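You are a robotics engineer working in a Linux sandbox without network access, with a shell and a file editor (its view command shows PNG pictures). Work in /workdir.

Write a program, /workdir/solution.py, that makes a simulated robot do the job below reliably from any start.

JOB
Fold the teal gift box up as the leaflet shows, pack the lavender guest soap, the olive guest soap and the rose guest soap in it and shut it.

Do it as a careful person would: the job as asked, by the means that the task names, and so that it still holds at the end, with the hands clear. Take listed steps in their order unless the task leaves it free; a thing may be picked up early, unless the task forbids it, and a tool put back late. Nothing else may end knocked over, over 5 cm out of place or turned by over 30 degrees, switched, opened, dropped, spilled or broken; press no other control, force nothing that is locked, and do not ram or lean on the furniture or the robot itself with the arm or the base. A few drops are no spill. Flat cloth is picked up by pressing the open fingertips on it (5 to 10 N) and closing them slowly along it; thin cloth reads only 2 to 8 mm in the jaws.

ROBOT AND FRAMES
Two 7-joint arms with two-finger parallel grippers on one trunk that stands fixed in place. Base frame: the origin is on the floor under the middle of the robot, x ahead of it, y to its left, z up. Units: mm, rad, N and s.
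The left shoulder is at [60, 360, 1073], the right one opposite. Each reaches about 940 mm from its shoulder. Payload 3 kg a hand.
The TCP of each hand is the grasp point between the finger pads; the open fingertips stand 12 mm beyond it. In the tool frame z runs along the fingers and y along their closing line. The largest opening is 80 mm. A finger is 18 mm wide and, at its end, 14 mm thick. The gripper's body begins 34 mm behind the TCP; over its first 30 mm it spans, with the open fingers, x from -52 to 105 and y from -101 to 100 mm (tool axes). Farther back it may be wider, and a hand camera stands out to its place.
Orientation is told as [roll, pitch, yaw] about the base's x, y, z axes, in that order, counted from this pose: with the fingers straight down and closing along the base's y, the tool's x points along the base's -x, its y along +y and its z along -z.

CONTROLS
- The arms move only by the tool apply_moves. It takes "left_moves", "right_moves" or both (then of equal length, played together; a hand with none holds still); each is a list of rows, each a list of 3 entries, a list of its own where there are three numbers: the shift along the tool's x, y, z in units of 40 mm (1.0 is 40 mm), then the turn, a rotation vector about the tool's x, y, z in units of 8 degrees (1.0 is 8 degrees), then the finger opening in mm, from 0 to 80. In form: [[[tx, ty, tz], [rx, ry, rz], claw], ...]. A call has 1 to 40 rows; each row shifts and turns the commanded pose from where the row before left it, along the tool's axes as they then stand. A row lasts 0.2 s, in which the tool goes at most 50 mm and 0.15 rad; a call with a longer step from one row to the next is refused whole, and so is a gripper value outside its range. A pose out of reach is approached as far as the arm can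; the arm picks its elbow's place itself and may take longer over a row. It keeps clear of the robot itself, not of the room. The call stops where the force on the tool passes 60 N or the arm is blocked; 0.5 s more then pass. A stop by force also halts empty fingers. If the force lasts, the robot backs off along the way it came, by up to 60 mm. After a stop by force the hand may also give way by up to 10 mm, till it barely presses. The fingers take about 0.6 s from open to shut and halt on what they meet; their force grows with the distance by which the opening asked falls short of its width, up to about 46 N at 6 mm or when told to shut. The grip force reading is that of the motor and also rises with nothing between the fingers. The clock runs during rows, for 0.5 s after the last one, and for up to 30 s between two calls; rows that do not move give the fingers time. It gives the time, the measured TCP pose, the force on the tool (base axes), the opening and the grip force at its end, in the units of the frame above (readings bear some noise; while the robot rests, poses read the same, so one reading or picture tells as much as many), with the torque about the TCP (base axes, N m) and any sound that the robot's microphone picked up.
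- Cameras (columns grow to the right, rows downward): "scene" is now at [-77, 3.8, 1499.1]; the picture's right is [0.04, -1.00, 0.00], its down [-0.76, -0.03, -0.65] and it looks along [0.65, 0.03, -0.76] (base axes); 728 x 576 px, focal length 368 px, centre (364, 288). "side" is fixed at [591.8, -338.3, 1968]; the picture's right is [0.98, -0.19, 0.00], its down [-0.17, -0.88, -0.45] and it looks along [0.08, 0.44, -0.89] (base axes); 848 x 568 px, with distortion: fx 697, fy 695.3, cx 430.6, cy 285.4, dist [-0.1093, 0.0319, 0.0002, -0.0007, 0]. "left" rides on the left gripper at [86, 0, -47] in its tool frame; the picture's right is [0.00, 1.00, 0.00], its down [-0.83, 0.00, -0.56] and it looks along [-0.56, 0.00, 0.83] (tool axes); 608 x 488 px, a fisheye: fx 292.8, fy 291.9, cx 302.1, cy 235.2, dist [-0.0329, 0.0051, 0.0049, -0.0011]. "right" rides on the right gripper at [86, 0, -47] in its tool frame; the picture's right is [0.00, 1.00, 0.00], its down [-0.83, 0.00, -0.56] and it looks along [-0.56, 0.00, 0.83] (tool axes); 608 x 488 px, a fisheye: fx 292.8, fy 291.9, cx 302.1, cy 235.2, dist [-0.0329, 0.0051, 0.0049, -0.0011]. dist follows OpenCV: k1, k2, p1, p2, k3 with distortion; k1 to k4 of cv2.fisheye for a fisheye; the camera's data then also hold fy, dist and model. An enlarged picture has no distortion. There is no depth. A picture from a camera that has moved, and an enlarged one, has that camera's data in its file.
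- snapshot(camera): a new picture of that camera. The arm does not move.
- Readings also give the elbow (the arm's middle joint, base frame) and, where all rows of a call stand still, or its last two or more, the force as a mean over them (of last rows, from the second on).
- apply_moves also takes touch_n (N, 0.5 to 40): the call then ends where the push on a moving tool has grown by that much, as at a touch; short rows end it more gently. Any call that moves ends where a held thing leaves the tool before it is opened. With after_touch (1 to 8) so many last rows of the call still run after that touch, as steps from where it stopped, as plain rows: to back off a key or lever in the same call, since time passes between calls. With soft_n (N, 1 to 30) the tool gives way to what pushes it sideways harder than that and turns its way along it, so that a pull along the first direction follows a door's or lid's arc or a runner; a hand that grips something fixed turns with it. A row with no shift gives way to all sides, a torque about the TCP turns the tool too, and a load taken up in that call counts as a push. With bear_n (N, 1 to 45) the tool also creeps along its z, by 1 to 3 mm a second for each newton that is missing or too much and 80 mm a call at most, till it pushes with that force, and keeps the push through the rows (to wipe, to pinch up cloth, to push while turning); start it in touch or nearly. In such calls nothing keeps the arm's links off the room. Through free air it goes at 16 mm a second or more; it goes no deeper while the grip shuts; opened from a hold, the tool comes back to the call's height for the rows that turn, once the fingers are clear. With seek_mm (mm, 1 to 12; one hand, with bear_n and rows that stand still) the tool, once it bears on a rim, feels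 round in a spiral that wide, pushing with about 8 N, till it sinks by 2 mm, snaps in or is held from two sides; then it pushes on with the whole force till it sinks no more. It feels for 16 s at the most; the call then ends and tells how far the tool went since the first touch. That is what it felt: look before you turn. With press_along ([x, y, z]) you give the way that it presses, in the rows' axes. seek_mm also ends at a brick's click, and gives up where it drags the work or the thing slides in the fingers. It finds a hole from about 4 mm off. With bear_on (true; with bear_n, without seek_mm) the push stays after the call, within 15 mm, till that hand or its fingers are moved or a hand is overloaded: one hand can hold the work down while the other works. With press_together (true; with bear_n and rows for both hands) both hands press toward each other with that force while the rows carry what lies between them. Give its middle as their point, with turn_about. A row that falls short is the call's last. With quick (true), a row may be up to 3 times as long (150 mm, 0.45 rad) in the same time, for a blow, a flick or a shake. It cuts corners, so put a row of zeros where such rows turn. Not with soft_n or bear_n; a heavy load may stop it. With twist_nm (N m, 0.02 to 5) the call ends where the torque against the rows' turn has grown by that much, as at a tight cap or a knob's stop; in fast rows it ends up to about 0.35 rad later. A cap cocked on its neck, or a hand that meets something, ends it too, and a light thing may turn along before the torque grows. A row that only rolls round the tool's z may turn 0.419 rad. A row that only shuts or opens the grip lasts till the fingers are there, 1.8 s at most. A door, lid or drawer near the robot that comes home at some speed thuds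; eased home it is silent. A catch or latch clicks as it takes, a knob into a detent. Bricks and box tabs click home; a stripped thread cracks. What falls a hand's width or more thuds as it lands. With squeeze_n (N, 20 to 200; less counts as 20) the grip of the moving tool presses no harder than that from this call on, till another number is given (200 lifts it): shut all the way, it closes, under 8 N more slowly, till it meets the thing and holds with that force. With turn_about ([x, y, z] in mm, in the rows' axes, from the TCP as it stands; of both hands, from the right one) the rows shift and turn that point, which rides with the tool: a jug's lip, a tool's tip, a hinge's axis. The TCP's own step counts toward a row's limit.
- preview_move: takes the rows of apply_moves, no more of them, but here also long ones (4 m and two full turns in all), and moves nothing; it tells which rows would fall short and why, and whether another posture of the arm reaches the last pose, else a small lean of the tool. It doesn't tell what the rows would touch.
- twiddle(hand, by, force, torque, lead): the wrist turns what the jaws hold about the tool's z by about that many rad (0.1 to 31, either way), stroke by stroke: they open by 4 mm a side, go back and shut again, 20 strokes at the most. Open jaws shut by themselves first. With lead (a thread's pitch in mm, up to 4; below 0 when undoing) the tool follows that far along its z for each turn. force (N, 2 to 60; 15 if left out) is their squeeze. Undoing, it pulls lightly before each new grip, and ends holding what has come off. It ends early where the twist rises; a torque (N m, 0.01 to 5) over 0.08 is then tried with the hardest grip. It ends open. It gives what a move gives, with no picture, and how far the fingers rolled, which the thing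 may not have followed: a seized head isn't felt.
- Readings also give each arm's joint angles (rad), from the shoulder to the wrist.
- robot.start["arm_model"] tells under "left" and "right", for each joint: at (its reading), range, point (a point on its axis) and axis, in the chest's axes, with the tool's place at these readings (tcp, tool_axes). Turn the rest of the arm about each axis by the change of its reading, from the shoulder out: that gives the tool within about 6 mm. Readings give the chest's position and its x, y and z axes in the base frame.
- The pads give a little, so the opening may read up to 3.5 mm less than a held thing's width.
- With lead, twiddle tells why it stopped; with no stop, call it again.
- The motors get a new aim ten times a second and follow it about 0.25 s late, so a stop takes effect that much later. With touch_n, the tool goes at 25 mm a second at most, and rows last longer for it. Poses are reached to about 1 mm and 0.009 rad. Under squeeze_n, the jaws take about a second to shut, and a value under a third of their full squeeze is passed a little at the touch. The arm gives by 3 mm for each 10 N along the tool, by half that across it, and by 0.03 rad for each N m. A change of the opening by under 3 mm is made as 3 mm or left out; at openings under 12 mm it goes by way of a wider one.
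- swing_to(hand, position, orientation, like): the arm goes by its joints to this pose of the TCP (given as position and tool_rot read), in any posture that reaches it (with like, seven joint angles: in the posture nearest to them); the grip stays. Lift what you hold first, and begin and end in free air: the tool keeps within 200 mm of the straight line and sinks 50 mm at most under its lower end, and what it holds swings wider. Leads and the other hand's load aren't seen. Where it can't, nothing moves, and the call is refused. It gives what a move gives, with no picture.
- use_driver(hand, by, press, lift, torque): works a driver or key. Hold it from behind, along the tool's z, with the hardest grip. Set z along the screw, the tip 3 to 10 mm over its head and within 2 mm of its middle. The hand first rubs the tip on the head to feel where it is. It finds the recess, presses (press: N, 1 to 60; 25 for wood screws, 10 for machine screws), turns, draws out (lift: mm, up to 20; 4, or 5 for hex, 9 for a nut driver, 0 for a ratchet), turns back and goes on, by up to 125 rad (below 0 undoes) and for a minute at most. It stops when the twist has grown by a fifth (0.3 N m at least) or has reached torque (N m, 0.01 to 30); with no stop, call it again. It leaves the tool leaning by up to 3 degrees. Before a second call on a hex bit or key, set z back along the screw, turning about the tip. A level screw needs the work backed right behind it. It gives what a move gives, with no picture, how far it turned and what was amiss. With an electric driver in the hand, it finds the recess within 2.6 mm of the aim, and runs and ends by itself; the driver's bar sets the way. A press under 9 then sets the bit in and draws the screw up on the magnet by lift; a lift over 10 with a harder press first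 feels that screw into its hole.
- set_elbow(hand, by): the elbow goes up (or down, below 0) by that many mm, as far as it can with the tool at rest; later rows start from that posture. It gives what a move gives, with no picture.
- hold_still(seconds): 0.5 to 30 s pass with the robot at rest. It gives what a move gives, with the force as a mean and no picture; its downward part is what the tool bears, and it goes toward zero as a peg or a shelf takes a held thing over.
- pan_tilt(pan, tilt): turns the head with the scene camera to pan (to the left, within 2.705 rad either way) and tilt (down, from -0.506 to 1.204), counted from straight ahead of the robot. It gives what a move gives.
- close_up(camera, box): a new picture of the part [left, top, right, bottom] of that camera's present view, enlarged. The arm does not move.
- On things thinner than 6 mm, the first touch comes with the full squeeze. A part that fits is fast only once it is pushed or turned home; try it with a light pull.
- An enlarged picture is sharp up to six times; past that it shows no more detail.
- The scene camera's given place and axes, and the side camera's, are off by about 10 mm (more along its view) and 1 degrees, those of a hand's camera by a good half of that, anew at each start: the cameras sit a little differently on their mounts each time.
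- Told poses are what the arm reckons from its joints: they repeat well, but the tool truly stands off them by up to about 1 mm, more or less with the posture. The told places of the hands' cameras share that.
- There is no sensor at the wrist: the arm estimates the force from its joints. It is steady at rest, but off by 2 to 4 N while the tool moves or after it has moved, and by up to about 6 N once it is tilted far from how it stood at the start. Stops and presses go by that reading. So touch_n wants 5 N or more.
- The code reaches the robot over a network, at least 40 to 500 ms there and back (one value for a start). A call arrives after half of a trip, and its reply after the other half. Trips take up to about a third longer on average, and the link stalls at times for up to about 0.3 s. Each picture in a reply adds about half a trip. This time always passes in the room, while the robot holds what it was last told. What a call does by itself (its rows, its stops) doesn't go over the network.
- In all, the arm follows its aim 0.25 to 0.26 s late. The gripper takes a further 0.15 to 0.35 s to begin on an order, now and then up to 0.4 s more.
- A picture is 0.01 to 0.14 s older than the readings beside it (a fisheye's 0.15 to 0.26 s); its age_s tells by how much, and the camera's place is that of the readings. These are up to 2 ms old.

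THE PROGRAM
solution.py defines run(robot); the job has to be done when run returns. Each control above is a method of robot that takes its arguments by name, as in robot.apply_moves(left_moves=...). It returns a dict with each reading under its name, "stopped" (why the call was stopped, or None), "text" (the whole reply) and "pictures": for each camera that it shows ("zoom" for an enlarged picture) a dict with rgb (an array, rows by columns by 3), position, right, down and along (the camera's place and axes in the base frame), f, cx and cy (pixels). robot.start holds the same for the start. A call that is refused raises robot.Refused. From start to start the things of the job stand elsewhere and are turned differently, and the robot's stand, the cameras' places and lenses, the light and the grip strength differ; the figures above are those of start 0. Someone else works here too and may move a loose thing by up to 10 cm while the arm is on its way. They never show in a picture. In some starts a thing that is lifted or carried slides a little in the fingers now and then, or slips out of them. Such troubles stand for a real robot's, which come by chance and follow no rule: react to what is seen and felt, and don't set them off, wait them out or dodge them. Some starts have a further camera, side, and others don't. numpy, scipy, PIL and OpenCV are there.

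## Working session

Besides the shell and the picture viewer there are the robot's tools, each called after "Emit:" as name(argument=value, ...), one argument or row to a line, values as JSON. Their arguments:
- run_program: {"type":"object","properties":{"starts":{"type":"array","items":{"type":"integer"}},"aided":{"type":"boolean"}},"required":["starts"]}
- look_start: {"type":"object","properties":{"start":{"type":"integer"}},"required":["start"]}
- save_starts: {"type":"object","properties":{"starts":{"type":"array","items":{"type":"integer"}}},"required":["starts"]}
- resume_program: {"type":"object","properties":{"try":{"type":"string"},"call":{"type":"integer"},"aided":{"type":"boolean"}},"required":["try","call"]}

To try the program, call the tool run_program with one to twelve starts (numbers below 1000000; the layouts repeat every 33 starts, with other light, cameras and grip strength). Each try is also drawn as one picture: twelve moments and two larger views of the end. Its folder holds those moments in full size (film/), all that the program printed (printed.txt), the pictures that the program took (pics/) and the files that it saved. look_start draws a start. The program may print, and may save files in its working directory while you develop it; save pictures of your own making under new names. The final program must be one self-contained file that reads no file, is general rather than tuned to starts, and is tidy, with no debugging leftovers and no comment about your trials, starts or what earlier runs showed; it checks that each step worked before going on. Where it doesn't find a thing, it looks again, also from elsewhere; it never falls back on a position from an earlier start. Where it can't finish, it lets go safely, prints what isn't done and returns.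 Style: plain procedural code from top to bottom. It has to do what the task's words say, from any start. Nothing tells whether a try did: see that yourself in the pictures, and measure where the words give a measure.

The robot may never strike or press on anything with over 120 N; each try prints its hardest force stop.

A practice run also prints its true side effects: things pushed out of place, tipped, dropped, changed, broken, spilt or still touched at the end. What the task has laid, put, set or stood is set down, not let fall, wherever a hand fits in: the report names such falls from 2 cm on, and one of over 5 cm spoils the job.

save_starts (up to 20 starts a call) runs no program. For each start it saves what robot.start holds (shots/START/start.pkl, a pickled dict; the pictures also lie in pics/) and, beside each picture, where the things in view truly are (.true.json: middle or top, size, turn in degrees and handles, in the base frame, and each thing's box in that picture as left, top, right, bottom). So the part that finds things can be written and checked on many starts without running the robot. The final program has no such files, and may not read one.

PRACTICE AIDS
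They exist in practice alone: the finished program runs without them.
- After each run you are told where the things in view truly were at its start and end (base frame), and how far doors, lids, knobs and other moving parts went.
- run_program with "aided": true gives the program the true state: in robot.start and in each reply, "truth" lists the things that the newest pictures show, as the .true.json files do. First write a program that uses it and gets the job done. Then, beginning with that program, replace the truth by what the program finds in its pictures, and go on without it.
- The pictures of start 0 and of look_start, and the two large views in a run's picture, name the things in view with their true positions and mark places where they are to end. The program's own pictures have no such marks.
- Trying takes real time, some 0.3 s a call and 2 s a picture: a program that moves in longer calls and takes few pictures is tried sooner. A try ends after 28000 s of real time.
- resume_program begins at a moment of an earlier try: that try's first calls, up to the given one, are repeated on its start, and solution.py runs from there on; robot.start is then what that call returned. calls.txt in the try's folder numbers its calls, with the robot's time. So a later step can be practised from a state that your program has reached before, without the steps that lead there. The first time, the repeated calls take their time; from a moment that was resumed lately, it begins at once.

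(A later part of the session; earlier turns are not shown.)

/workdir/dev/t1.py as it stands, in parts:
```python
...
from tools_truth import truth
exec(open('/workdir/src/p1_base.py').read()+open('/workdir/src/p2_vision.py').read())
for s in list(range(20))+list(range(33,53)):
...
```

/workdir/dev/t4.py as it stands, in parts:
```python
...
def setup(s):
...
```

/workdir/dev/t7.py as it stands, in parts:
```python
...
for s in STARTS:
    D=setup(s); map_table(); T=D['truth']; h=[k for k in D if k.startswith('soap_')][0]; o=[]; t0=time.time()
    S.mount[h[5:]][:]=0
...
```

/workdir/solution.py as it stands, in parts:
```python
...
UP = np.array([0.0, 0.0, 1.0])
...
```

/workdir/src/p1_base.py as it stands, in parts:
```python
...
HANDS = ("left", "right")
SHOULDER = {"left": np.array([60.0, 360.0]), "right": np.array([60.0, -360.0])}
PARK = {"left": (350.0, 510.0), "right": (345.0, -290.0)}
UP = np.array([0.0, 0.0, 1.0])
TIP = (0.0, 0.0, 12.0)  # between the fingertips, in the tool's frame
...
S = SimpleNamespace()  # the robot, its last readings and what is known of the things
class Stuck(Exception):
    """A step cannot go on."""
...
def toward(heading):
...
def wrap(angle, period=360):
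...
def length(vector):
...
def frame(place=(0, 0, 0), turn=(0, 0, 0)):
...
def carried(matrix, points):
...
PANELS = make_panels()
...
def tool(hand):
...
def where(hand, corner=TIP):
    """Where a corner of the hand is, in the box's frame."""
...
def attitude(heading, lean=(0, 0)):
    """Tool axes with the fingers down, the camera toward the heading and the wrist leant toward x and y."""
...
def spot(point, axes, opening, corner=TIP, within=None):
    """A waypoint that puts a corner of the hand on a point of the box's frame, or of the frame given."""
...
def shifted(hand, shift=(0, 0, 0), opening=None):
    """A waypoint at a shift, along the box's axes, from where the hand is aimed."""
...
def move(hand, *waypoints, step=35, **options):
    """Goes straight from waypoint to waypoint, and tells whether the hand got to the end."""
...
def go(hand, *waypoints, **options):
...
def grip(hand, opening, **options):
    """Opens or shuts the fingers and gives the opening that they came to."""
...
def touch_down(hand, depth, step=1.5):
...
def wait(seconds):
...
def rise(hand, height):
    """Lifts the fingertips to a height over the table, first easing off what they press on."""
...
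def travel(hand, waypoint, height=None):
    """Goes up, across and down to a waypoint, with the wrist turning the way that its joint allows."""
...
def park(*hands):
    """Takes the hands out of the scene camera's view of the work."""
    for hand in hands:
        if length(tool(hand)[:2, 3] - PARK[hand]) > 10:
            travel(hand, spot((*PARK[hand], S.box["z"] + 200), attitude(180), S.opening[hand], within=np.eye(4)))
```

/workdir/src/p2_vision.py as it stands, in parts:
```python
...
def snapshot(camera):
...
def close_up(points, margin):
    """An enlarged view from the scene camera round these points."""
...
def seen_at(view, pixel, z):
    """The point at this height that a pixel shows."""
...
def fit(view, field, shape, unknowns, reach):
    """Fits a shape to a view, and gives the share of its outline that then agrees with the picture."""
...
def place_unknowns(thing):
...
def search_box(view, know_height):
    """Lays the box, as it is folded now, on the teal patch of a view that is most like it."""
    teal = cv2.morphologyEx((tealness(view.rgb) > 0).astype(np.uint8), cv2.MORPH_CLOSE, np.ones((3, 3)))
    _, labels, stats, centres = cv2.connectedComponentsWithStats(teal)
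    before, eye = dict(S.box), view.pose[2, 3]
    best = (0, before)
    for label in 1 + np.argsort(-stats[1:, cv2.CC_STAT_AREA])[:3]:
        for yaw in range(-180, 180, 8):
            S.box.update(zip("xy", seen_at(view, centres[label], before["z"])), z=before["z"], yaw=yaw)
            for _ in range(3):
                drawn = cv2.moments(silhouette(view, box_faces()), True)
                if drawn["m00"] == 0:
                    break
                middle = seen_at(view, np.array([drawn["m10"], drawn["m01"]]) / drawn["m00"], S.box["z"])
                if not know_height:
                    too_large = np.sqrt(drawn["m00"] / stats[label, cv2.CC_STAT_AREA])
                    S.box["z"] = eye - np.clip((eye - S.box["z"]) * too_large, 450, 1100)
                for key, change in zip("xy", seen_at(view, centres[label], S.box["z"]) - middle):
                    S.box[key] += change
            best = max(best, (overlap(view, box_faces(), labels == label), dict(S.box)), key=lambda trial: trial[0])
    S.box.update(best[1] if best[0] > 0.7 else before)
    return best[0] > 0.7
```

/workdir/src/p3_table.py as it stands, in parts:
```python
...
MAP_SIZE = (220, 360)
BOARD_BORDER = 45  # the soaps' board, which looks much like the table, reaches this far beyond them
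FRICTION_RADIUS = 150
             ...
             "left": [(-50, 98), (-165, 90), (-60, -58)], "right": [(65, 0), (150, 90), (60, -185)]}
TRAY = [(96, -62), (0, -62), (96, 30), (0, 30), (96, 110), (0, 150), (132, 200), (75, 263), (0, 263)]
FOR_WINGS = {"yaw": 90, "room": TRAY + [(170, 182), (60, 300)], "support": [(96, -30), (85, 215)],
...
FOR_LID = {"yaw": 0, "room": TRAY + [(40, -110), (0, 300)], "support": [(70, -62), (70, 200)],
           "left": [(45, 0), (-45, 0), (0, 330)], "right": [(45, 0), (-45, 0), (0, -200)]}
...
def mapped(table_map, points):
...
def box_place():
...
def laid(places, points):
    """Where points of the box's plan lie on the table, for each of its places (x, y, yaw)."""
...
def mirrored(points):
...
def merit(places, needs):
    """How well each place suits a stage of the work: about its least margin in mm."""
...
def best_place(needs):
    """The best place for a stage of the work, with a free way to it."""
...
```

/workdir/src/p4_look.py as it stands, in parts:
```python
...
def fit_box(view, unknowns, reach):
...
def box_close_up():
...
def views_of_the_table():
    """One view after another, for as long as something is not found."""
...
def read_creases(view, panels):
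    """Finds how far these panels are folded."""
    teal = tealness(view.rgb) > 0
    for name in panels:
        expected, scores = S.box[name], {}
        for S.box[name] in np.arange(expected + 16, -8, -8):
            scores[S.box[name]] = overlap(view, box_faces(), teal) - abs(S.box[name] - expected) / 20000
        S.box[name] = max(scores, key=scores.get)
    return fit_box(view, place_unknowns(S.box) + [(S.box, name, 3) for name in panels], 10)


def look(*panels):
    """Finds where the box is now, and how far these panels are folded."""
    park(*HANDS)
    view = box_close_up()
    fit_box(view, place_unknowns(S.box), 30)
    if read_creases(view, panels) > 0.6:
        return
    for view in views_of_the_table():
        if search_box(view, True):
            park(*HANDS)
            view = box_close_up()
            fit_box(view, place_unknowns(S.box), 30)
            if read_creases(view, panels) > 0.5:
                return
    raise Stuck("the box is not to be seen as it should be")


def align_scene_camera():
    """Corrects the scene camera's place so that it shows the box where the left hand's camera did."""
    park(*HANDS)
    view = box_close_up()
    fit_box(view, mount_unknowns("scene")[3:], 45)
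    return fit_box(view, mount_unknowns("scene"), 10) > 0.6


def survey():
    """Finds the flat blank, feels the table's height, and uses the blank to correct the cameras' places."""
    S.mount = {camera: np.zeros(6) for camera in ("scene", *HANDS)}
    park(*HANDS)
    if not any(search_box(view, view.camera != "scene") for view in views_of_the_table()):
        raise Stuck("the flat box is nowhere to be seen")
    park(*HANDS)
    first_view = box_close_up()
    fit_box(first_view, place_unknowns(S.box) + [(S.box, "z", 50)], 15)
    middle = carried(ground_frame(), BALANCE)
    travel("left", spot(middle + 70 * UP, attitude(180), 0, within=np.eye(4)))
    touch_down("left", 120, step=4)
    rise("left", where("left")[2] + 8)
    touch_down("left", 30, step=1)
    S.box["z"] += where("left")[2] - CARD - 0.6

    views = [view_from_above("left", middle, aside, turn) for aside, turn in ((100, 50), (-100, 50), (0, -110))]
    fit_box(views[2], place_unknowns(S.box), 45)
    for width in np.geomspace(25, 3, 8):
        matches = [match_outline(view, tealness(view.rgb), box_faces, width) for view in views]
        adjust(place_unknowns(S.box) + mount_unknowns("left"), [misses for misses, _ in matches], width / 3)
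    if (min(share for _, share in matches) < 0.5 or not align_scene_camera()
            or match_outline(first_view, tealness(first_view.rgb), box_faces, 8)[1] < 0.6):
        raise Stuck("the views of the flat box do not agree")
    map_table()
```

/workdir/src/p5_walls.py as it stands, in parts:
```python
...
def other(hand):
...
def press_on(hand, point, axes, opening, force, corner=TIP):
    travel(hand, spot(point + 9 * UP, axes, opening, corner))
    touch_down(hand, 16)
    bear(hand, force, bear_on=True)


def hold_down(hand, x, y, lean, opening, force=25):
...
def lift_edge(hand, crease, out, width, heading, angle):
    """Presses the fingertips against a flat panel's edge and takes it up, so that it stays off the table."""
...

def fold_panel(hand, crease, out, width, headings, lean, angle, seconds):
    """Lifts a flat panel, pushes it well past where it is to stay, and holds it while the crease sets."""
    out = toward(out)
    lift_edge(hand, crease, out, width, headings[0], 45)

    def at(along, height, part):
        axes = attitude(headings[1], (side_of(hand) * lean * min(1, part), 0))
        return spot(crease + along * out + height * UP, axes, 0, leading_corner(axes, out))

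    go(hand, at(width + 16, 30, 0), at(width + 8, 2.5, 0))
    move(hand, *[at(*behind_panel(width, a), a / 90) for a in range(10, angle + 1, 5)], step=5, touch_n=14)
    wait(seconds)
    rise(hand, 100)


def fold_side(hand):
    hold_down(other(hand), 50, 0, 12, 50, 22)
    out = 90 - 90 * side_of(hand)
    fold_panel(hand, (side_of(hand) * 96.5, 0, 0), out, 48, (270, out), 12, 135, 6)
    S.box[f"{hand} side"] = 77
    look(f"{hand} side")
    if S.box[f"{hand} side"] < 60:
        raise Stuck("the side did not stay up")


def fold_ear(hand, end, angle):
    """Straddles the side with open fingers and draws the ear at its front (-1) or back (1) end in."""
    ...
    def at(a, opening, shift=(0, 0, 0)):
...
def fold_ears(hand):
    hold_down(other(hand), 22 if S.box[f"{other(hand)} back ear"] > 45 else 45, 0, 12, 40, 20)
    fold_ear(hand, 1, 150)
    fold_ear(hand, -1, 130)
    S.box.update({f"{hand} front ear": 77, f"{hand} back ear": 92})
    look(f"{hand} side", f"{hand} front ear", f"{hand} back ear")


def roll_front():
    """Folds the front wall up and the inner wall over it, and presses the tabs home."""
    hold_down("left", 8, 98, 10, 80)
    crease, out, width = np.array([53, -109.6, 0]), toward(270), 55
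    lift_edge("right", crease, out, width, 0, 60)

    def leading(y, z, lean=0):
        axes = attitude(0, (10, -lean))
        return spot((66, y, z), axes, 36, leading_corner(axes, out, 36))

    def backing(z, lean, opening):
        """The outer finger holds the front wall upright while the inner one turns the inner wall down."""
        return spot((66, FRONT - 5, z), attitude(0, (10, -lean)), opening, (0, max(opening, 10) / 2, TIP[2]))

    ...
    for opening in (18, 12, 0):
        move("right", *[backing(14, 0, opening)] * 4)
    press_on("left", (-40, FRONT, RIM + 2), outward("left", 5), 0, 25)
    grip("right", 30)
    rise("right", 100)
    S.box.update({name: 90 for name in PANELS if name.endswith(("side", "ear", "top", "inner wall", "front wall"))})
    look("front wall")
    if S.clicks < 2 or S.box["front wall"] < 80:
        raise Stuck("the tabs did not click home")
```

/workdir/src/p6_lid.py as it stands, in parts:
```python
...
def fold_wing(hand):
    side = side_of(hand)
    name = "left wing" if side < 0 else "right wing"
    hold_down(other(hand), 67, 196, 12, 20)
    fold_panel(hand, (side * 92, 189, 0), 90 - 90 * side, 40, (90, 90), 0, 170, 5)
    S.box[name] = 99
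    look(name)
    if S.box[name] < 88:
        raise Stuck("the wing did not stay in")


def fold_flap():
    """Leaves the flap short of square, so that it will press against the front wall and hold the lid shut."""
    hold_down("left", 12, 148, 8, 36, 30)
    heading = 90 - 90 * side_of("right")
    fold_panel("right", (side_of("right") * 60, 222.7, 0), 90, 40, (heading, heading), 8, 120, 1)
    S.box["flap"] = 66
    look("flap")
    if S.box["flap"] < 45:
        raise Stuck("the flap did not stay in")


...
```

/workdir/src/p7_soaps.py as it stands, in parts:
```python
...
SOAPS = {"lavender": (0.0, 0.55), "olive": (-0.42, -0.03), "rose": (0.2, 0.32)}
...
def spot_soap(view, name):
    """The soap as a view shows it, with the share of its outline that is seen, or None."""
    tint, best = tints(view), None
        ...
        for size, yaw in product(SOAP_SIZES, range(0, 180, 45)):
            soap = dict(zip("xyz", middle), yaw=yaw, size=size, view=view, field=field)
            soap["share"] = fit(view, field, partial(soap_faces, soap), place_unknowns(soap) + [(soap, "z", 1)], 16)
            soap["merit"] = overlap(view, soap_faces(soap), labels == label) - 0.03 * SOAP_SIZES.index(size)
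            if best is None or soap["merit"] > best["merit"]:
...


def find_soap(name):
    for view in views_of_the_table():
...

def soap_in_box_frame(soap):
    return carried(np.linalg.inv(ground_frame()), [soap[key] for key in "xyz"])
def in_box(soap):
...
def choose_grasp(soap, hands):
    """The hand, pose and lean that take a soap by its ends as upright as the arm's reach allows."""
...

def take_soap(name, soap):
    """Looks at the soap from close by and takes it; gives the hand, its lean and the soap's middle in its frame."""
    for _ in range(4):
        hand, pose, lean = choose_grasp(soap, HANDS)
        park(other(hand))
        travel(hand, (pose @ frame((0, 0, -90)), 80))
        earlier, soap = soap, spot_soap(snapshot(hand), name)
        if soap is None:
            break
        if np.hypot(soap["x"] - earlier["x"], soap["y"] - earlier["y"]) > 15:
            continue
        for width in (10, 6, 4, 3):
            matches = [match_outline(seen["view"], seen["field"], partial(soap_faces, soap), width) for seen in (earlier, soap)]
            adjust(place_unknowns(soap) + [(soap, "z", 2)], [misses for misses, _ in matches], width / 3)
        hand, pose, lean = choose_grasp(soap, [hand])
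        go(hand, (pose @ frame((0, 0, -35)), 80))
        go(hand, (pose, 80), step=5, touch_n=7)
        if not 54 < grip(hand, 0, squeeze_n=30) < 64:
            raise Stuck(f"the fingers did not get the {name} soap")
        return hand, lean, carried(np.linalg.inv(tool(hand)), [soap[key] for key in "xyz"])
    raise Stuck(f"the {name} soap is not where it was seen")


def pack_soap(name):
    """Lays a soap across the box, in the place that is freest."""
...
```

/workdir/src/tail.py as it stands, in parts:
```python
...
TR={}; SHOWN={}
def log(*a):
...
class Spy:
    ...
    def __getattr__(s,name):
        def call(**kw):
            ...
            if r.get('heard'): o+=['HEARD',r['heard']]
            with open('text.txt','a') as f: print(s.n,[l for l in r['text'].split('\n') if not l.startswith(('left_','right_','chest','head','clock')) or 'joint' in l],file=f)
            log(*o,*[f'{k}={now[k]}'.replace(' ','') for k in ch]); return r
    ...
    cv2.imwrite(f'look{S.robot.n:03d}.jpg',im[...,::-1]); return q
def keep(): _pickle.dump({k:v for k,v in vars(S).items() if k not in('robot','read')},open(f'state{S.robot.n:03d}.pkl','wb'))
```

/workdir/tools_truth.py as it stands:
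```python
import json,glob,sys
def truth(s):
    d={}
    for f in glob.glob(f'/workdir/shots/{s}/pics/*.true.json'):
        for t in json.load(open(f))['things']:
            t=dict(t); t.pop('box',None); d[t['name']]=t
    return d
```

```bash
cd /workdir/dev && cat t5.py; cat t3.py | head -30
```

```text
exec(open('t4.py').read().split("\nif __name__")[0])
ims=[]
def draw(im,p,col,pts=None,w=1):
    o=[(91,-165),(94,-118),(143,-118),(143,114),(92,114),(132,165),(132,200),(75,263)] if pts is None else pts; o=o+[(-x,y) for x,y in o[::-1]]
    cv2.polylines(im,[tpx(laid(p,o))],True,col,w)
rng=np.random.default_rng(0)
for s in STARTS:
    setup(s); map_table(); im=topview(); t=time.time(); g=best_place(FOR_WALLS); n=0; worst=99
    while n<20 and merit(box_place(),FOR_WALLS)<min(20,merit(g,FOR_WALLS)-6):
        p=plan_push(g)
        if p is None: break
        r=push_result(p[0],p[2],p[3]); r*=1+rng.normal(size=3)*[.05,.05,.2]; b=box_place(); q=np.append(laid(b,[r[:2]])[0],b[2]+r[2]); S.box.update(x=q[0],y=q[1],yaw=q[2]); draw(im,q,(90,90,90)); n+=1; worst=min(worst,table_margin(q,ON_THE_WAY))
    out=[g,round(float(merit(g,FOR_WALLS))),n,box_place(),round(float(merit(box_place(),FOR_WALLS))),round(float(worst))]; draw(im,box_place(),(255,255,255),w=2)
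    for needs,col in((FOR_LID,(255,255,0)),(FOR_WINGS,(0,0,0))):
        g=best_place(needs,True); S.box.update(x=g[0],y=g[1],yaw=g[2]); out+=[g,round(float(merit(g,needs)))]; draw(im,g,col,[(96,-62),(96,110),(132,165),(132,200),(75,263)],2)
    print(s,*out,round(time.time()-t))
    cv2.putText(im,str(s),(10,30),0,1,(255,255,255),2); ims.append(im[:,:520])
mosaic(ims,4,450)
exec(open('ld.py').read())
def calib(s,verbose=True):
    D=data(s); fresh(); S.scene=make_view('scene',D['scene']); search_box(S.scene,False)
    v=make_view('scene',D['zoom']); fit(v,tealness(v.rgb),box_faces,place_unknowns(S.box)+[(S.box,'z',50)],15)
    S.box['z']=D['touch']-3.6
    V=[make_view('left',D[f'left{k}']) for k in range(3)]
    fit(V[1],tealness(V[1].rgb),box_faces,place_unknowns(S.box),45)
    mount=lambda c:[(S.mount[c],k,10 if k<3 else 1) for k in range(6)]
    for w in np.geomspace(25,3,7): adjust(place_unknowns(S.box)+mount('left'),[match_outline(u,tealness(u.rgb),box_faces,w)[0] for u in V],w/3)
    M=[match_outline(u,tealness(u.rgb),box_faces,3) for u in V]
    r=make_view('right',D['right0']); q=[fit(r,tealness(r.rgb),box_faces,mount('right'),30)]
    fit(v,tealness(v.rgb),box_faces,mount('scene')[3:],45); q+=[fit(v,tealness(v.rgb),box_faces,mount('scene'),10)]
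    T=D['truth']['teal gift box']
    if verbose: print(s,np.array([S.box['x']-T['centre'][0],S.box['y']-T['centre'][1],S.box['z']+1.5-T['centre'][2],wrap(S.box['yaw']-T['yaw'])]),[f'{np.median(abs(m[0]())):.2f}/{np.median(m[0]()):.2f}' for m in M],np.round(q,2)*100,*S.mount.values())
    return D,V
if __name__=='__main__':
  acc=[]
  for s in STARTS:
    D,V=calib(s)
    x=np.arange(0,155,0.25); y=np.arange(275,-175,-0.25); xx,yy=np.meshgrid(x,y)
    for u in V:
        for sg in (1,-1):
            P=carried(ground_frame(),np.stack([sg*xx,yy,xx*0+3],-1)); t=sample(tealness(u.rgb),project(u,P),-50)
            hi,lo=np.median(t[t>0]),np.median(t[t<0]); w=scale(u,P)**-4
            acc.append((np.clip((t-lo)/(hi-lo),0,1)*w,w))
  A=sum(a for a,w in acc)/sum(w for a,w in acc); np.save('/workdir/pics/avg.npy',A)
  def cross(prof,c): k=np.flatnonzero((prof[:-1]>0.5)&(prof[1:]<=0.5))[-1]; return round(c[k]+(c[k+1]-c[k])*(prof[k]-0.5)/(prof[k]-prof[k+1]),1)
  print('x at y',[(v,float(cross(A[np.argmin(abs(y-v))],x))) for v in (-158,-140,-123,-114,-102,-90,-65,-50,0,50,65,88,98,110,122,128,135,145,155,168,195,205,212,228,258)])
  print('ymax at x',[(v,float(cross(A[::-1,np.argmin(abs(x-v))],y[::-1]))) for v in (10,60,100,125)], 'ear',[float(cross(A[::-1,np.argmin(abs(x-v))][:1190],y[::-1])) for v in (120,128)])
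  print('ymin at x',[(v,float(cross(A[:,np.argmin(abs(x-v))],y))) for v in (10,30,35,37,40,55,67,70,72,80,110,125)])
```

```bash
cd /workdir && python - <<'E'
import re
p='src/p3_table.py'; s=open(p).read()
s=s.replace("TRAY = [(96, -62), (0, -62), (96, 30), (0, 30), (96, 110), (0, 150), (132, 200), (75, 263), (0, 263)]",
"TRAY = [(98, -63), (98, -20), (98, 25), (98, 70), (98, 115), (129, 155), (132, 200), (75, 263), (25, 263),\n        (0, 150), (0, 30), (0, -63), (50, -63)]")
s=s.replace("BOARD_BORDER = 45","BOARD_BORDER = 50")
open(p,'w').write(s)
p='dev/t5.py'; s=open(p).read()
s=s.replace("g=best_place(needs,True);","b0=box_place(); g=best_place(needs); cl=clear(b0,g);").replace("round(float(merit(g,needs)))]; draw","round(float(merit(g,needs))),cl]; draw")
s=s.replace("rng=np","""def clear(a,g):
    T=[t for k,t in D['truth'].items() if 'board' in k or 'soap' in k and 'guest' not in k][0]; w=g-a; w[2]=wrap(w[2]); o=[]
    for part in np.linspace(0.05,1,20):
        P=laid(a+part*w,mirrored(TRAY)); L=carried(np.linalg.inv(frame(T['centre'],T['yaw']*UP)),np.c_[P,P[:,0]*0])[:,:2]
        d=abs(L)-np.array(T['size'][:2])/2; o.append((length(np.maximum(d,0))+np.minimum(d.max(1),0)).min())
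    return f'cl{min(o):.0f}/{o[-1]:.0f}'
rng=np""").replace("    setup(s);","    D=setup(s);")
open(p,'w').write(s)
E
cd dev && python t5.py
```

```text
0 [550. 250. -90.] 28 5 [549.  253.7 -84.2] 25 41 [590. 140.  10.] 18 cl30/36 [750. 250. 100.] 48 cl25/78 3
2 [460. 180. -65.] 12 7 [458.1 178.9 -62.2] 9 25 [510. 180.  10.] 36 cl37/55 [670. 310. 110.] 50 cl44/86 4
3 [530.  10. -85.] 46 1 [523.2  16.8 -90.6] 42 66 [540. -40.  -5.] 49 cl149/166 [670. -30.  85.] 49 cl127/132 1
37 [570. 190. -85.] 42 4 [556.5 189.  -88.2] 35 52 [610.  80.  10.] 36 cl64/67 [770. 180. 100.] 50 cl55/90 2
7 [530. 280. -80.] 7 7 [519.2 285.6 -79.1] 2 14 [560. 180.   5.] 5 cl18/18 [730. 320. 100.] 39 cl30/81 3
9 [490. 270. -75.] 32 5 [490.6 261.1 -73.9] 33 39 [490. 180.   5.] 43 cl78/78 [660. 330. 110.] 49 cl81/123 3
47 [580.  40. -85.] 49 3 [605.3  56.3 -92.7] 46 27 [610. -20.  -5.] 49 cl144/151 [760.  30.  90.] 49 cl137/167 2
44 [520. 210. -75.] 39 6 [529.  196.4 -69.3] 27 21 [560. 150.   5.] 36 cl71/72 [730. 280. 105.] 49 cl73/108 3
18 [520. 270. -85.] 33 4 [516.8 267.3 -87.1] 31 30 [480. 210.  10.] 39 cl98/114 [660. 350. 110.] 49 cl107/128 2
6 [570. 250. -95.] 27 6 [568.4 247.6 -95. ] 24 40 [590. 140.  10.] 13 cl71/80 [760. 280. 100.] 46 cl75/120 3
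```

```bash
cd /workdir && python - <<'E'
import pickle,numpy as np
from tools_truth import truth
for n in range(0,20):
    s=pickle.load(open(f'/workdir/shots/{n}/start.pkl','rb')); T=truth(n)
    print(n,np.round(s['left_position']).astype(int),np.round(s['right_position']).astype(int),round(T['teal gift box']['centre'][2]),'; '.join(f"{k[:14]} {t['centre'][0]:.0f},{t['centre'][1]:.0f} h{t['size'][2]:.0f}" for k,t in T.items() if 'teal' not in k and 'guest' not in k and 'centre' in t))
E
```

```text
0 [ 537  310 1041] [ 420 -577 1063] 744 Traceback (most recent call last):
  File "<stdin>", line 5, in <module>
  File "<stdin>", line 5, in <genexpr>
KeyError: 'size'
```

```bash
cd /workdir && python - <<'E'
import pickle,numpy as np
from tools_truth import truth
for n in range(0,20):
    s=pickle.load(open(f'/workdir/shots/{n}/start.pkl','rb')); T=truth(n)
    print(n,np.round(s['left_position']).astype(int),np.round(s['right_position']).astype(int),np.array(T['teal gift box']['centre']).astype(int),'; '.join(f"{k[:14]} {t['centre'][0]:.0f},{t['centre'][1]:.0f}" for k,t in T.items() if 'teal' not in k and 'guest' not in k and 'centre' in t))
E
```

```text
0 [ 537  310 1041] [ 420 -577 1063] [627 318 744] 
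1 [ 485  314 1040] [ 586 -192 1088] [531 290 748] hand towel 634,-366
2 [502 410 995] [ 527  -96 1019] [520 352 737] hand towel 694,-288
3 [ 484  -32 1088] [ 506 -460 1010] [502 -53 750] soap drying bo 517,-342; hand towel 384,-671
4 [521 242 984] [ 604 -185  984] [683 279 736] hand towel 776,-370; soap drying bo 816,-77
5 [ 552  111 1055] [ 507 -436  987] [680 -30 742] hand towel 551,-582; soap drying bo 576,-271
6 [ 554  359 1062] [ 550 -104 1023] [673 318 746] soap drying bo 745,-55; hand towel 774,-334
7 [ 525  441 1047] [ 429 -560 1067] [696 344 750] hand towel 710,-305
8 [ 495  169 1087] [ 498 -216 1055] [684 201 751] soap drying bo 689,-169; hand towel 762,-480
9 [ 491  292 1015] [ 479  -73 1004] [604 285 736] soap drying bo 643,-23
10 [ 466  224 1041] [ 619 -199  995] [583 199 743] soap drying bo 540,-173; hand towel 604,-461
11 [ 428  316 1060] [ 480  -72 1040] [645 329 739] hand towel 687,-355; soap drying bo 720,-30
12 [ 558  241 1038] [ 555 -275 1033] [657 175 745] hand towel 653,-415
13 [ 586  357 1040] [ 561 -138 1029] [626 175 743] hand towel 724,-410; soap drying bo 776,-77
14 [ 650   23 1073] [ 425 -296 1014] [600 -25 742] soap drying bo 630,-336
15 [ 405   61 1064] [ 462 -312 1084] [561  67 746] hand towel 523,-535; soap drying bo 554,-249
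16 [ 572  157 1040] [ 452 -247  984] [551  91 745] soap drying bo 480,-239
17 [490 236 973] [ 422 -240 1024] [552 159 736] hand towel 587,-412
18 [ 563  397 1007] [521 -81 997] [519 292 750] soap drying bo 540,-35
19 [ 520  339 1050] [ 567 -113 1034] [578 254 747] hand towel 744,-344; soap drying bo 703,-11
```

```bash
cd /workdir && python - <<'E'
def sub(p,a,b):
    s=open(p).read(); assert s.count(a)==1,(p,a,s.count(a)); open(p,'w').write(s.replace(a,b))
sub('src/p1_base.py','PARK = {"left": (350.0, 510.0), "right": (345.0, -290.0)}','PARK = {"left": (385.0, 420.0, 1120.0), "right": (390.0, -390.0, 1120.0)}')
sub('src/p1_base.py','''        if length(tool(hand)[:2, 3] - PARK[hand]) > 10:
            travel(hand, spot((*PARK[hand], S.box["z"] + 200), attitude(180), S.opening[hand], within=np.eye(4)))
''','''        if length(carried(tool(hand), TIP) - PARK[hand]) > 10:
            travel(hand, spot(PARK[hand], attitude(180), S.opening[hand], within=np.eye(4)))
            S.read = S.robot.set_elbow(hand=hand, by=300)
''')
sub('src/p1_base.py','"""Takes the hands out of the scene camera\'s view of the work."""','"""Takes the hands and elbows out of the scene camera\'s view of the work."""')
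sub('src/p2_vision.py','''        for yaw in range(-180, 180, 8):
''','''        if length(seen_at(view, centres[label], before["z"])[:2]) > 1200:
            continue
        for yaw in range(-180, 180, 8):
''')
s=open('src/p4_look.py').read()
a=s.index('def look(*panels)'); b=s.index('def align_scene_camera')
s=s[:a]+'''def box_is_seen(panels):
    park(*HANDS)
    before, view = dict(S.box), box_close_up()
    fit_box(view, place_unknowns(S.box), 30)
    if read_creases(view, panels) > 0.6:
        return True
    S.box.update(before)
    return False


def look(*panels):
    """Finds where the box is now, and how far these panels are folded."""
    if not (box_is_seen(panels) or any(search_box(view, True) and box_is_seen(panels) for view in views_of_the_table())):
        raise Stuck("the box is not to be seen as it should be")


'''+s[b:]
s=s.replace("for S.box[name] in np.arange(expected + 16, -8, -8):","for S.box[name] in range(0, 112, 8):")
open('src/p4_look.py','w').write(s)
sub('src/p5_walls.py','''        raise Stuck("the tabs did not click home")
''','''        raise Stuck("the tabs did not click home")
    S.box["front wall"] = 90
''')
sub('src/p5_walls.py','''    touch_down(hand, 16)
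''','''    touch_down(hand, 16)
    if where(hand, corner)[2] > point[2] + 6:
        raise Stuck(f"the {hand} hand came down on something")
''')
s=open('src/p7_soaps.py').read()
a=s.index('def find_soap'); b=s.index('def soap_in_box_frame')
s=s[:a]+'''def soap_views(name):
    """Close views of the table, from where the soap was last seen outward, and then views from the hands."""
    park(*HANDS)
    tiles = np.mgrid[450:1000:250, -750:800:250].reshape(2, -1).T
    tiles = tiles[mapped(S.inside, tiles) > -100]
    last = S.soaps_at.get(name, box_place()[:2])
    for tile in [last] + sorted(tiles, key=lambda tile: length(tile - last)):
        yield close_up(np.array([[*tile, S.box["z"]]]), 210)
    yield from (view for view in views_of_the_table() if view.camera != "scene")


def find_soap(name):
    for view in soap_views(name):
        soap = spot_soap(view, name)
        if soap and soap["share"] > (0.5 if in_box(soap) else 0.75):
            S.soaps_at[name] = np.array([soap["x"], soap["y"]])
            return soap
    raise Stuck(f"the {name} soap is not to be seen")


'''+s[b:]
a=s.index('def take_soap'); b=s.index('def pack_soap')
s=s[:a]+'''def take_soap(name, soap):
    """Looks at the soap from close by and takes it; gives the hand, its lean and the soap's middle in its frame."""
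    for _ in range(4):
        hand, pose, lean = choose_grasp(soap, HANDS)
        park(other(hand))
        travel(hand, (pose @ frame((0, 0, -90)), 80))
        earlier, soap = soap, spot_soap(snapshot(hand), name)
        if soap is None:
            break
        if np.hypot(soap["x"] - earlier["x"], soap["y"] - earlier["y"]) > 25:
            continue
        hand, pose, lean = choose_grasp(soap, [hand])
        go(hand, (pose @ frame((0, 0, -35)), 80))
        go(hand, (pose, 80), step=5, touch_n=7)
        if not 54 < grip(hand, 0, squeeze_n=30) < 64:
            raise Stuck(f"the fingers did not get the {name} soap")
        return hand, lean, carried(np.linalg.inv(tool(hand)), [soap[key] for key in "xyz"])
    raise Stuck(f"the {name} soap is not where it was seen")


'''+s[b:]
s=s.replace('''soap = dict(zip("xyz", middle), yaw=yaw, size=size, view=view, field=field)
            soap["share"] = fit(view, field, partial(soap_faces, soap), place_unknowns(soap) + [(soap, "z", 1)], 16)
''','''soap = dict(zip("xyz", middle), yaw=yaw, size=size)
            height = (soap, "z", 1 if view.camera == "scene" else 5)
            soap["share"] = fit(view, field, partial(soap_faces, soap), place_unknowns(soap) + [height], 16)
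''')
open('src/p7_soaps.py','w').write(s)
E
cat > src/p8_run.py <<'E'


# ---------------------------------------------------------------- the job

def let_go():
    """Opens the hands where they are and draws them back."""
    for hand in sorted(HANDS, key=lambda hand: length(S.read[hand + "_ft_force"])):
        S.aim[hand] = tool(hand)
        width = S.read[hand + "_gripper_width"]
        if width > S.opening[hand] + 20:
            move(hand, shifted(hand, -where(hand)[2] * UP), step=5, touch_n=6)
        if width > S.opening[hand] + 2:
            grip(hand, min(80, width + 20))
        if where(hand)[2] < 170:
            move(hand, (tool(hand) @ frame((0, 0, -45)), S.opening[hand]), step=10)
            rise(hand, 120)


def attempt(step, *arguments):
    """Does a step, and where that fails lets go, looks at the box again and starts the step anew."""
    for tries_left in (3, 2, 1, 0):
        try:
            if tries_left < 3 and step is not survey:
                look(*S.moving)
            S.moving = []
            return step(*arguments)
        except (Stuck, S.robot.Refused) as trouble:
            print(f"{step.__name__}: {trouble}")
            let_go()
            if tries_left == 0:
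                raise


def run(robot):
    S.robot, S.read, S.clicks, S.packed, S.soaps_at = robot, robot.start, 0, {}, {}
    S.aim = {hand: tool(hand) for hand in HANDS}
    S.opening = dict.fromkeys(HANDS, 80)
    S.box = dict.fromkeys([*PANELS, "x", "y", "yaw", "tipped"], 0.0)
    S.box["z"] = min(tool(hand)[2, 3] for hand in HANDS) - 240
    steps = [("finding the flat box", survey), ("bringing it within reach", place_blank)]
    steps += [(f"folding the {hand} side", fold_side, hand) for hand in HANDS]
    steps += [(f"folding the {hand} ears", fold_ears, hand) for hand in HANDS]
    steps += [("rolling the front wall", roll_front), ("turning the box", bring_tray, FOR_LID),
              ("folding the back wall", fold_back_wall)]
    steps += [("folding a wing", fold_wing, hand) for hand in HANDS]
    steps += [("folding the flap", fold_flap), ("standing the box on its floor", stand_tray)]
    steps += [(f"packing the {name} soap", pack_soap, name) for name in SOAPS]
    steps += [("shutting the lid", shut_lid)]
    for number, (_, *step) in enumerate(steps):
        try:
            attempt(*step)
        except (Stuck, robot.Refused):
            print("Not done:", ", ".join(words for words, *_ in steps[number:]))
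            return
    print("The box is folded, packed and shut.")
E
python - <<'E'
def sub(p,a,b):
    s=open(p).read(); assert s.count(a)==1,(p,a,s.count(a)); open(p,'w').write(s.replace(a,b))
sub('src/p4_look.py','''    S.mount = {camera: np.zeros(6) for camera in ("scene", *HANDS)}
''','''    S.mount = {camera: np.zeros(6) for camera in ("scene", *HANDS)}
    for hand in HANDS:
        out = tool(hand)[:2, 3] - SHOULDER[hand]
        go(hand, (frame((*(out * (340 / length(out) - 1)), 0)) @ tool(hand), 80))
''')
sub('src/p5_walls.py','''def fold_panel(hand, crease, out, width, headings, lean, angle, seconds):''','''def fold_panel(hand, name, crease, out, width, headings, lean, angle, seconds):''')
sub('src/p5_walls.py','''    out = toward(out)
    lift_edge(hand, crease, out, width, headings[0], 45)
''','''    out, S.moving = toward(out), [name]
''')
sub('src/p5_walls.py','''    go(hand, at(width + 16, 30, 0), at(width + 8, 2.5, 0))
''','''    if S.box[name] < 15:
        lift_edge(hand, crease, out, width, headings[0], 45)
    else:
        travel(hand, at(width + 16, 30, 0))
    go(hand, at(width + 16, 30, 0), at(width + 8, 2.5, 0))
''')
sub('src/p5_walls.py','fold_panel(hand, (side_of','fold_panel(hand, f"{hand} side", (side_of')
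sub('src/p5_walls.py','''    fold_ear(hand, 1, 150)
''','''    S.moving = [f"{hand} side", f"{hand} front ear", f"{hand} back ear"]
    fold_ear(hand, 1, 150)
''')
sub('src/p5_walls.py','look(f"{hand} side", f"{hand} front ear", f"{hand} back ear")','look(*S.moving)')
sub('src/p5_walls.py','''    lift_edge("right", crease, out, width, 0, 60)
''','''    S.moving = ["front wall", "wall top", "inner wall"]
    lift_edge("right", crease, out, width, 0, 60)
''')
sub('src/p6_lid.py','fold_panel(hand, (side * 92','fold_panel(hand, name, (side * 92')
sub('src/p6_lid.py','fold_panel("right", (side_of','fold_panel("right", "flap", (side_of')
E
cat >> src/tail.py <<'E'
_ss=spot_soap
def spot_soap(view,name):
    r=_ss(view,name); t=TR.get(name+' guest soap')
    if r:
        log('## soap',name,view.camera,np.round([r[k] for k in 'xyz']),f"sh{r['share']:.2f} m{r['merit']:.2f}",r['size'][1],*(['err',np.array([r[k] for k in 'xyz'])-t['centre'],round(wrap(r['yaw']-t['yaw'],180),1)] if t else []))
        im=view.rgb.astype(np.uint8); _pickle.dump((SimpleNamespace(**{**vars(view),'rgb':im}),dict(S.box),S.mount,TR),open(f'soap{S.robot.n:03d}.pkl','wb'))
    return r
_at=attempt; FIRST=0; LAST=99; NSTEP=[0]
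def attempt(step,*a):
    NSTEP[0]+=1
    if NSTEP[0]==FIRST: vars(S).update(STATE); wait(0.5)
    if not FIRST<=NSTEP[0]<=LAST: return
    _at(step,*a); keep(); log('## done',NSTEP[0],step.__name__,S.robot.n,f't{S.robot.t:.0f}')
_print=print
def print(*a,**k):
    if not k: log('## PRINT',*a)
    _print(*a,**k)
_run=run; N0=0
def run(robot):
    spy=Spy(robot); spy.n=N0; _run(spy)
E
sed -i "s/def keep(): _pickle.dump({k:v for k,v in vars(S).items() if k not in('robot','read')}/def keep(): _pickle.dump({k:(SimpleNamespace(**{**vars(v),'rgb':np.zeros(v.rgb.shape,np.uint8)}) if k=='scene' else v) for k,v in vars(S).items() if k not in('robot','read')}/" src/tail.py
sed -i "s/or 'joint' in l\]/or 'joint a' in l or 'elbow' in l]/" src/tail.py
echo > src/m1.py
cat > r.sh <<'E'
#!/bin/bash
# r.sh try-folder first-step [last-step] ['extra statements']   (resumes after the step before first-step)
cd /workdir; python - "$@" <<'F'
import sys,zlib,re
d,first=sys.argv[1],int(sys.argv[2]); last=int(sys.argv[3]) if len(sys.argv)>3 else 99
n=int(re.search(rf'## done {first-1} \w+ (\d+)',open(f'runs/{d}/log.txt').read())[1])
z=zlib.compress(open(f'runs/{d}/state{n:03d}.pkl','rb').read())
open('src/m2.py','w').write(f"STATE=_pickle.loads(__import__('zlib').decompress({z!r})); FIRST={first}; LAST={last}; N0={n}\n"+(sys.argv[4] if len(sys.argv)>4 else '')+'\n')
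print('resume',d,n)
F
./b.sh m2
E
./b.sh m1
```

```text
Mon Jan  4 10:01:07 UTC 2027
```

Emit:
run_program(
  starts=[7,47,4],
  aided=true,
)

```text
start 7: the program ran to its end; ended at 759 s after 325 calls; force stops 0; side effects: none; picture: runs/038_start7/film.png
truly, at the start (base frame, mm): teal gift box middle [696.0, 344.0, 750.0], turned 43.0 degrees; lavender guest soap middle [761.0, -45.0, 769.0], turned 19.0 degrees; teal gift box inside top [695.0, 345.0, 751.0], turned 43.0 degrees; olive guest soap middle [741.0, 25.0, 769.0], turned 16.0 degrees; rose guest soap middle [721.0, 94.0, 769.0], turned 13.0 degrees; teal gift box left lid wing middle [501.0, 392.0, 750.0], turned to 0.0 degrees (shut 90.0, open 0.0); teal gift box lid middle [582.0, 465.0, 750.0], turned to -0.0 degrees (shut 90.0, open 0.0); teal gift box lid flap middle [530.0, 520.0, 750.0], turned to 0.0 degrees (shut 90.0, open 0.0); teal gift box back wall middle [637.0, 407.0, 750.0], turned to -0.0 degrees (shut 90.0, open 0.0); teal gift box left back ear middle [550.0, 323.0, 750.0], turned to 0.0 degrees (shut 90.0, open 0.0); teal gift box right lid wing middle [660.0, 542.0, 750.0], turned to 0.0 degrees (shut 90.0, open 0.0); teal gift box left side middle [609.0, 261.0, 750.0], turned to 0.0 degrees (shut 90.0, open 0.0); teal gift box right back ear middle [725.0, 489.0, 750.0], turned to 0.0 degrees (shut 90.0, open 0.0); teal gift box right side middle [784.0, 427.0, 750.0], turned to 0.0 degrees (shut 90.0, open 0.0); hand towel middle [710.0, -305.0, 1181.0], its own corners [[589.0, -321.0, 1053.0], [828.0, -304.0, 1055.0], [823.0, -281.0, 1063.0], [592.0, -309.0, 1064.0]], 6% lying open; teal gift box front wall middle [755.0, 282.0, 750.0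], turned to -0.0 degrees (shut 90.0, open 0.0)
truly, at the end (base frame, mm): teal gift box middle [575.0, 310.0, 750.0], turned -71.0 degrees; lavender guest soap middle [761.0, -45.0, 769.0], turned 19.0 degrees; teal gift box inside top [577.0, 310.0, 751.0], turned -71.0 degrees; olive guest soap middle [741.0, 25.0, 769.0], turned 16.0 degrees; rose guest soap middle [721.0, 94.0, 769.0], turned 13.0 degrees; teal gift box right front ear middle [546.0, 195.0, 787.0], turned to 76.3 degrees (shut 90.0, open 0.0); teal gift box inner wall middle [497.0, 282.0, 817.0], turned to 50.3 degrees (shut 90.0, open 0.0); teal gift box wall top middle [490.0, 280.0, 793.0], turned to 5.9 degrees (shut 90.0, open 0.0); teal gift box left back ear middle [606.0, 402.0, 780.0], turned to 86.9 degrees (shut 90.0, open 0.0); teal gift box back wall middle [656.0, 338.0, 750.0], turned to -0.0 degrees (shut 90.0, open 0.0); teal gift box front wall middle [504.0, 285.0, 770.0], turned to 56.0 degrees (shut 90.0, open 0.0); teal gift box right side middle [613.0, 200.0, 764.0], turned to 36.4 degrees (shut 90.0, open 0.0); teal gift box lid middle [732.0, 364.0, 750.0], turned to 0.0 degrees (shut 90.0, open 0.0); teal gift box right back ear middle [673.0, 237.0, 784.0], turned to 68.7 degrees (shut 90.0, open 0.0); teal gift box left side middle [541.0, 407.0, 773.0], turned to 73.1 degrees (shut 90.0, open 0.0); teal gift box left lid wing middle [699.0, 469.0, 750.0], turned to 0.0 degrees (shut 90.0, open 0.0)
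truly, parts that move: teal gift box left lid wing turns from 90 (shut) to 0 (open) degrees: 0 at the start, 0 to 0 on the way, 0 at the end; teal gift box lid turns from 90 (shut) to 0 (open) degrees: -0 at the start, -0 to -0 on the way, 0 at the end; teal gift box lid flap turns from 90 (shut) to 0 (open) degrees: 0 at the start, 0 to 0 on the way, 0 at the end; teal gift box back wall turns from 90 (shut) to 0 (open) degrees: -0 at the start, -0 to -0 on the way, -0 at the end; teal gift box left back ear turns from 90 (shut) to 0 (open) degrees: 0 at the start, -2.7 to 149.4 on the way, 86.9 at the end; teal gift box right lid wing turns from 90 (shut) to 0 (open) degrees: 0 at the start, 0 to 0.1 on the way, 0.1 at the end; teal gift box left side turns from 90 (shut) to 0 (open) degrees: 0 at the start, 0 to 135.8 on the way, 73.1 at the end; teal gift box right back ear turns from 90 (shut) to 0 (open) degrees: 0 at the start, 0 to 119.4 on the way, 68.7 at the end
fold_ears: the right hand did not get where it was sent (it fell short)
fold_ears: the right hand did not get where it was sent (it fell short)
roll_front: the inner wall does not go down over the ears
roll_front: the fingers came down on something
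roll_front: the fingers did not find the card's edge
roll_front: the inner wall does not go down over the ears
Not done: rolling the front wall, turning the box, folding the back wall, folding a wing, folding a wing, folding the flap, standing the box on its floor, packing the lavender soap, packing the olive soap, packing the rose soap, shutting the lid

start 47: the program ran to its end; ended at 182 s after 81 calls; force stops 0; side effects: none; picture: runs/038_start47/film.png
truly, at the start (base frame, mm): teal gift box middle [600.0, -25.0, 742.0], turned -34.0 degrees; lavender guest soap middle [562.0, -360.0, 761.0], turned -68.0 degrees; teal gift box inside top [601.0, -23.0, 744.0], turned -34.0 degrees; olive guest soap middle [630.0, -336.0, 761.0], turned -71.0 degrees; rose guest soap middle [698.0, -313.0, 761.0], turned -74.0 degrees; teal gift box back wall middle [648.0, 47.0, 742.0], turned to -0.0 degrees (shut 90.0, open 0.0); teal gift box left side middle [500.0, 42.0, 742.0], turned to 0.0 degrees (shut 90.0, open 0.0); teal gift box left back ear middle [547.0, 113.0, 742.0], turned to 0.0 degrees (shut 90.0, open 0.0); teal gift box front wall middle [553.0, -96.0, 742.0], turned to -0.0 degrees (shut 90.0, open 0.0); teal gift box left front ear middle [452.0, -31.0, 742.0], turned to -0.0 degrees (shut 90.0, open 0.0); teal gift box lid middle [692.0, 114.0, 742.0], turned to -0.0 degrees (shut 90.0, open 0.0); teal gift box wall top middle [538.0, -119.0, 742.0], turned to -0.0 degrees (shut 90.0, open 0.0); teal gift box right side middle [701.0, -91.0, 742.0], turned to 0.0 degrees (shut 90.0, open 0.0); teal gift box left lid wing middle [603.0, 177.0, 742.0], turned to 0.0 degrees (shut 90.0, open 0.0); teal gift box right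 back ear middle [748.0, -20.0, 742.0], turned to 0.0 degrees (shut 90.0, open 0.0); teal gift box inner wall middle [523.0, -141.0, 742.0], turned to -0.0 degrees (shut 90.0, open 0.0)
truly, at the end (base frame, mm): teal gift box middle [702.0, 18.0, 742.0], turned -76.0 degrees; lavender guest soap middle [562.0, -360.0, 761.0], turned -68.0 degrees; teal gift box inside top [704.0, 18.0, 744.0], turned -76.0 degrees; olive guest soap middle [630.0, -336.0, 761.0], turned -71.0 degrees; rose guest soap middle [698.0, -313.0, 761.0], turned -74.0 degrees; hand towel middle [512.0, -666.0, 1173.0], its own corners [[393.0, -646.0, 1045.0], [626.0, -698.0, 1047.0], [628.0, -675.0, 1055.0], [398.0, -636.0, 1057.0]], 6% lying open
truly, parts that move: teal gift box back wall turns from 90 (shut) to 0 (open) degrees: -0 at the start, -0 to -0 on the way, 0 at the end; teal gift box left side turns from 90 (shut) to 0 (open) degrees: 0 at the start, 0 to 0 on the way, 0 at the end; teal gift box left back ear turns from 90 (shut) to 0 (open) degrees: 0 at the start, 0 to 0 on the way, 0 at the end; teal gift box front wall turns from 90 (shut) to 0 (open) degrees: -0 at the start, -0 to -0 on the way, 0 at the end; teal gift box left front ear turns from 90 (shut) to 0 (open) degrees: -0 at the start, -0 to -0 on the way, 0 at the end; teal gift box lid turns from 90 (shut) to 0 (open) degrees: -0 at the start, -0 to -0 on the way, -0 at the end; teal gift box wall top turns from 90 (shut) to 0 (open) degrees: -0 at the start, -0 to -0 on the way, -0 at the end; teal gift box right side turns from 90 (shut) to 0 (open) degrees: 0 at the start, 0 to 0 on the way, 0 at the end
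place_blank: the flat box is not where both hands reach it
place_blank: the flat box is not where both hands reach it
place_blank: the flat box is not where both hands reach it
place_blank: the flat box is not where both hands reach it
Not done: bringing it within reach, folding the left side, folding the right side, folding the left ears, folding the right ears, rolling the front wall, turning the box, folding the back wall, folding a wing, folding a wing, folding the flap, standing the box on its floor, packing the lavender soap, packing the olive soap, packing the rose soap, shutting the lid

start 4: the program ran to its end; ended at 626 s after 266 calls; force stops 0; side effects: none; picture: runs/038_start4/film.png
truly, at the start (base frame, mm): teal gift box middle [683.0, 279.0, 736.0], turned -175.0 degrees; lavender guest soap middle [886.0, -60.0, 755.0], turned 107.0 degrees; teal gift box inside top [683.0, 277.0, 738.0], turned -175.0 degrees; olive guest soap middle [816.0, -77.0, 755.0], turned 104.0 degrees; rose guest soap middle [746.0, -95.0, 755.0], turned 101.0 degrees; teal gift box right side middle [563.0, 268.0, 736.0], turned to 0.0 degrees (shut 90.0, open 0.0); teal gift box right back ear middle [571.0, 183.0, 736.0], turned to 0.0 degrees (shut 90.0, open 0.0); teal gift box right front ear middle [555.0, 355.0, 736.0], turned to -0.0 degrees (shut 90.0, open 0.0); teal gift box right lid wing middle [589.0, 100.0, 736.0], turned to 0.0 degrees (shut 90.0, open 0.0); teal gift box back wall middle [691.0, 193.0, 736.0], turned to -0.0 degrees (shut 90.0, open 0.0); hand towel middle [776.0, -370.0, 1168.0], its own corners [[658.0, -398.0, 1040.0], [893.0, -356.0, 1041.0], [886.0, -334.0, 1050.0], [659.0, -386.0, 1051.0]],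 6% lying open; teal gift box front wall middle [675.0, 364.0, 736.0], turned to -0.0 degrees (shut 90.0, open 0.0); teal gift box wall top middle [673.0, 391.0, 736.0], turned to -0.0 degrees (shut 90.0, open 0.0); teal gift box lid middle [698.0, 113.0, 736.0], turned to -0.0 degrees (shut 90.0, open 0.0); teal gift box inner wall middle [670.0, 418.0, 736.0], turned to -0.0 degrees (shut 90.0, open 0.0); soap drying board middle [816.0, -77.0, 740.0], turned 104.0 degrees
truly, at the end (base frame, mm): teal gift box middle [611.0, 221.0, 736.0], turned -97.0 degrees; lavender guest soap middle [886.0, -60.0, 755.0], turned 107.0 degrees; teal gift box inside top [613.0, 221.0, 738.0], turned -97.0 degrees; olive guest soap middle [816.0, -77.0, 755.0], turned 104.0 degrees; rose guest soap middle [746.0, -95.0, 755.0], turned 101.0 degrees; hand towel middle [776.0, -370.0, 1168.0], its own corners [[658.0, -398.0, 1040.0], [893.0, -356.0, 1041.0], [886.0, -334.0, 1050.0], [659.0, -386.0, 1051.0]], 6% lying open; teal gift box inner wall middle [499.0, 234.0, 791.0], turned to 23.7 degrees (shut 90.0, open 0.0); teal gift box left front ear middle [553.0, 310.0, 770.0], turned to 70.2 degrees (shut 90.0, open 0.0); teal gift box wall top middle [508.0, 233.0, 766.0], turned to 15.4 degrees (shut 90.0, open 0.0)
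truly, parts that move: teal gift box right side turns from 90 (shut) to 0 (open) degrees: 0 at the start, 0 to 134.1 on the way, 47.2 at the end; teal gift box right back ear turns from 90 (shut) to 0 (open) degrees: 0 at the start, -0.1 to 142.5 on the way, 83.3 at the end; teal gift box right front ear turns from 90 (shut) to 0 (open) degrees: -0 at the start, -0.1 to 85.6 on the way, 47.9 at the end; teal gift box right lid wing turns from 90 (shut) to 0 (open) degrees: 0 at the start, 0 to 0.1 on the way, 0.1 at the end; teal gift box back wall turns from 90 (shut) to 0 (open) degrees: -0 at the start, -0 to -0 on the way, -0 at the end; teal gift box front wall turns from 90 (shut) to 0 (open) degrees: -0 at the start, -0 to 66 on the way, 33.7 at the end; teal gift box wall top turns from 90 (shut) to 0 (open) degrees: -0 at the start, -0 to 36.3 on the way, 15.4 at the end; teal gift box lid turns from 90 (shut) to 0 (open) degrees: -0 at the start, -0 to 0.1 on the way, 0 at the end
roll_front: the inner wall does not go down over the ears
roll_front: the box is not to be seen as it should be
roll_front: the box is not to be seen as it should be
roll_front: the box is not to be seen as it should be
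Not done: rolling the front wall, turning the box, folding the back wall, folding a wing, folding a wing, folding the flap, standing the box on its floor, packing the lavender soap, packing the olive soap, packing the rose soap, shutting the lid
```

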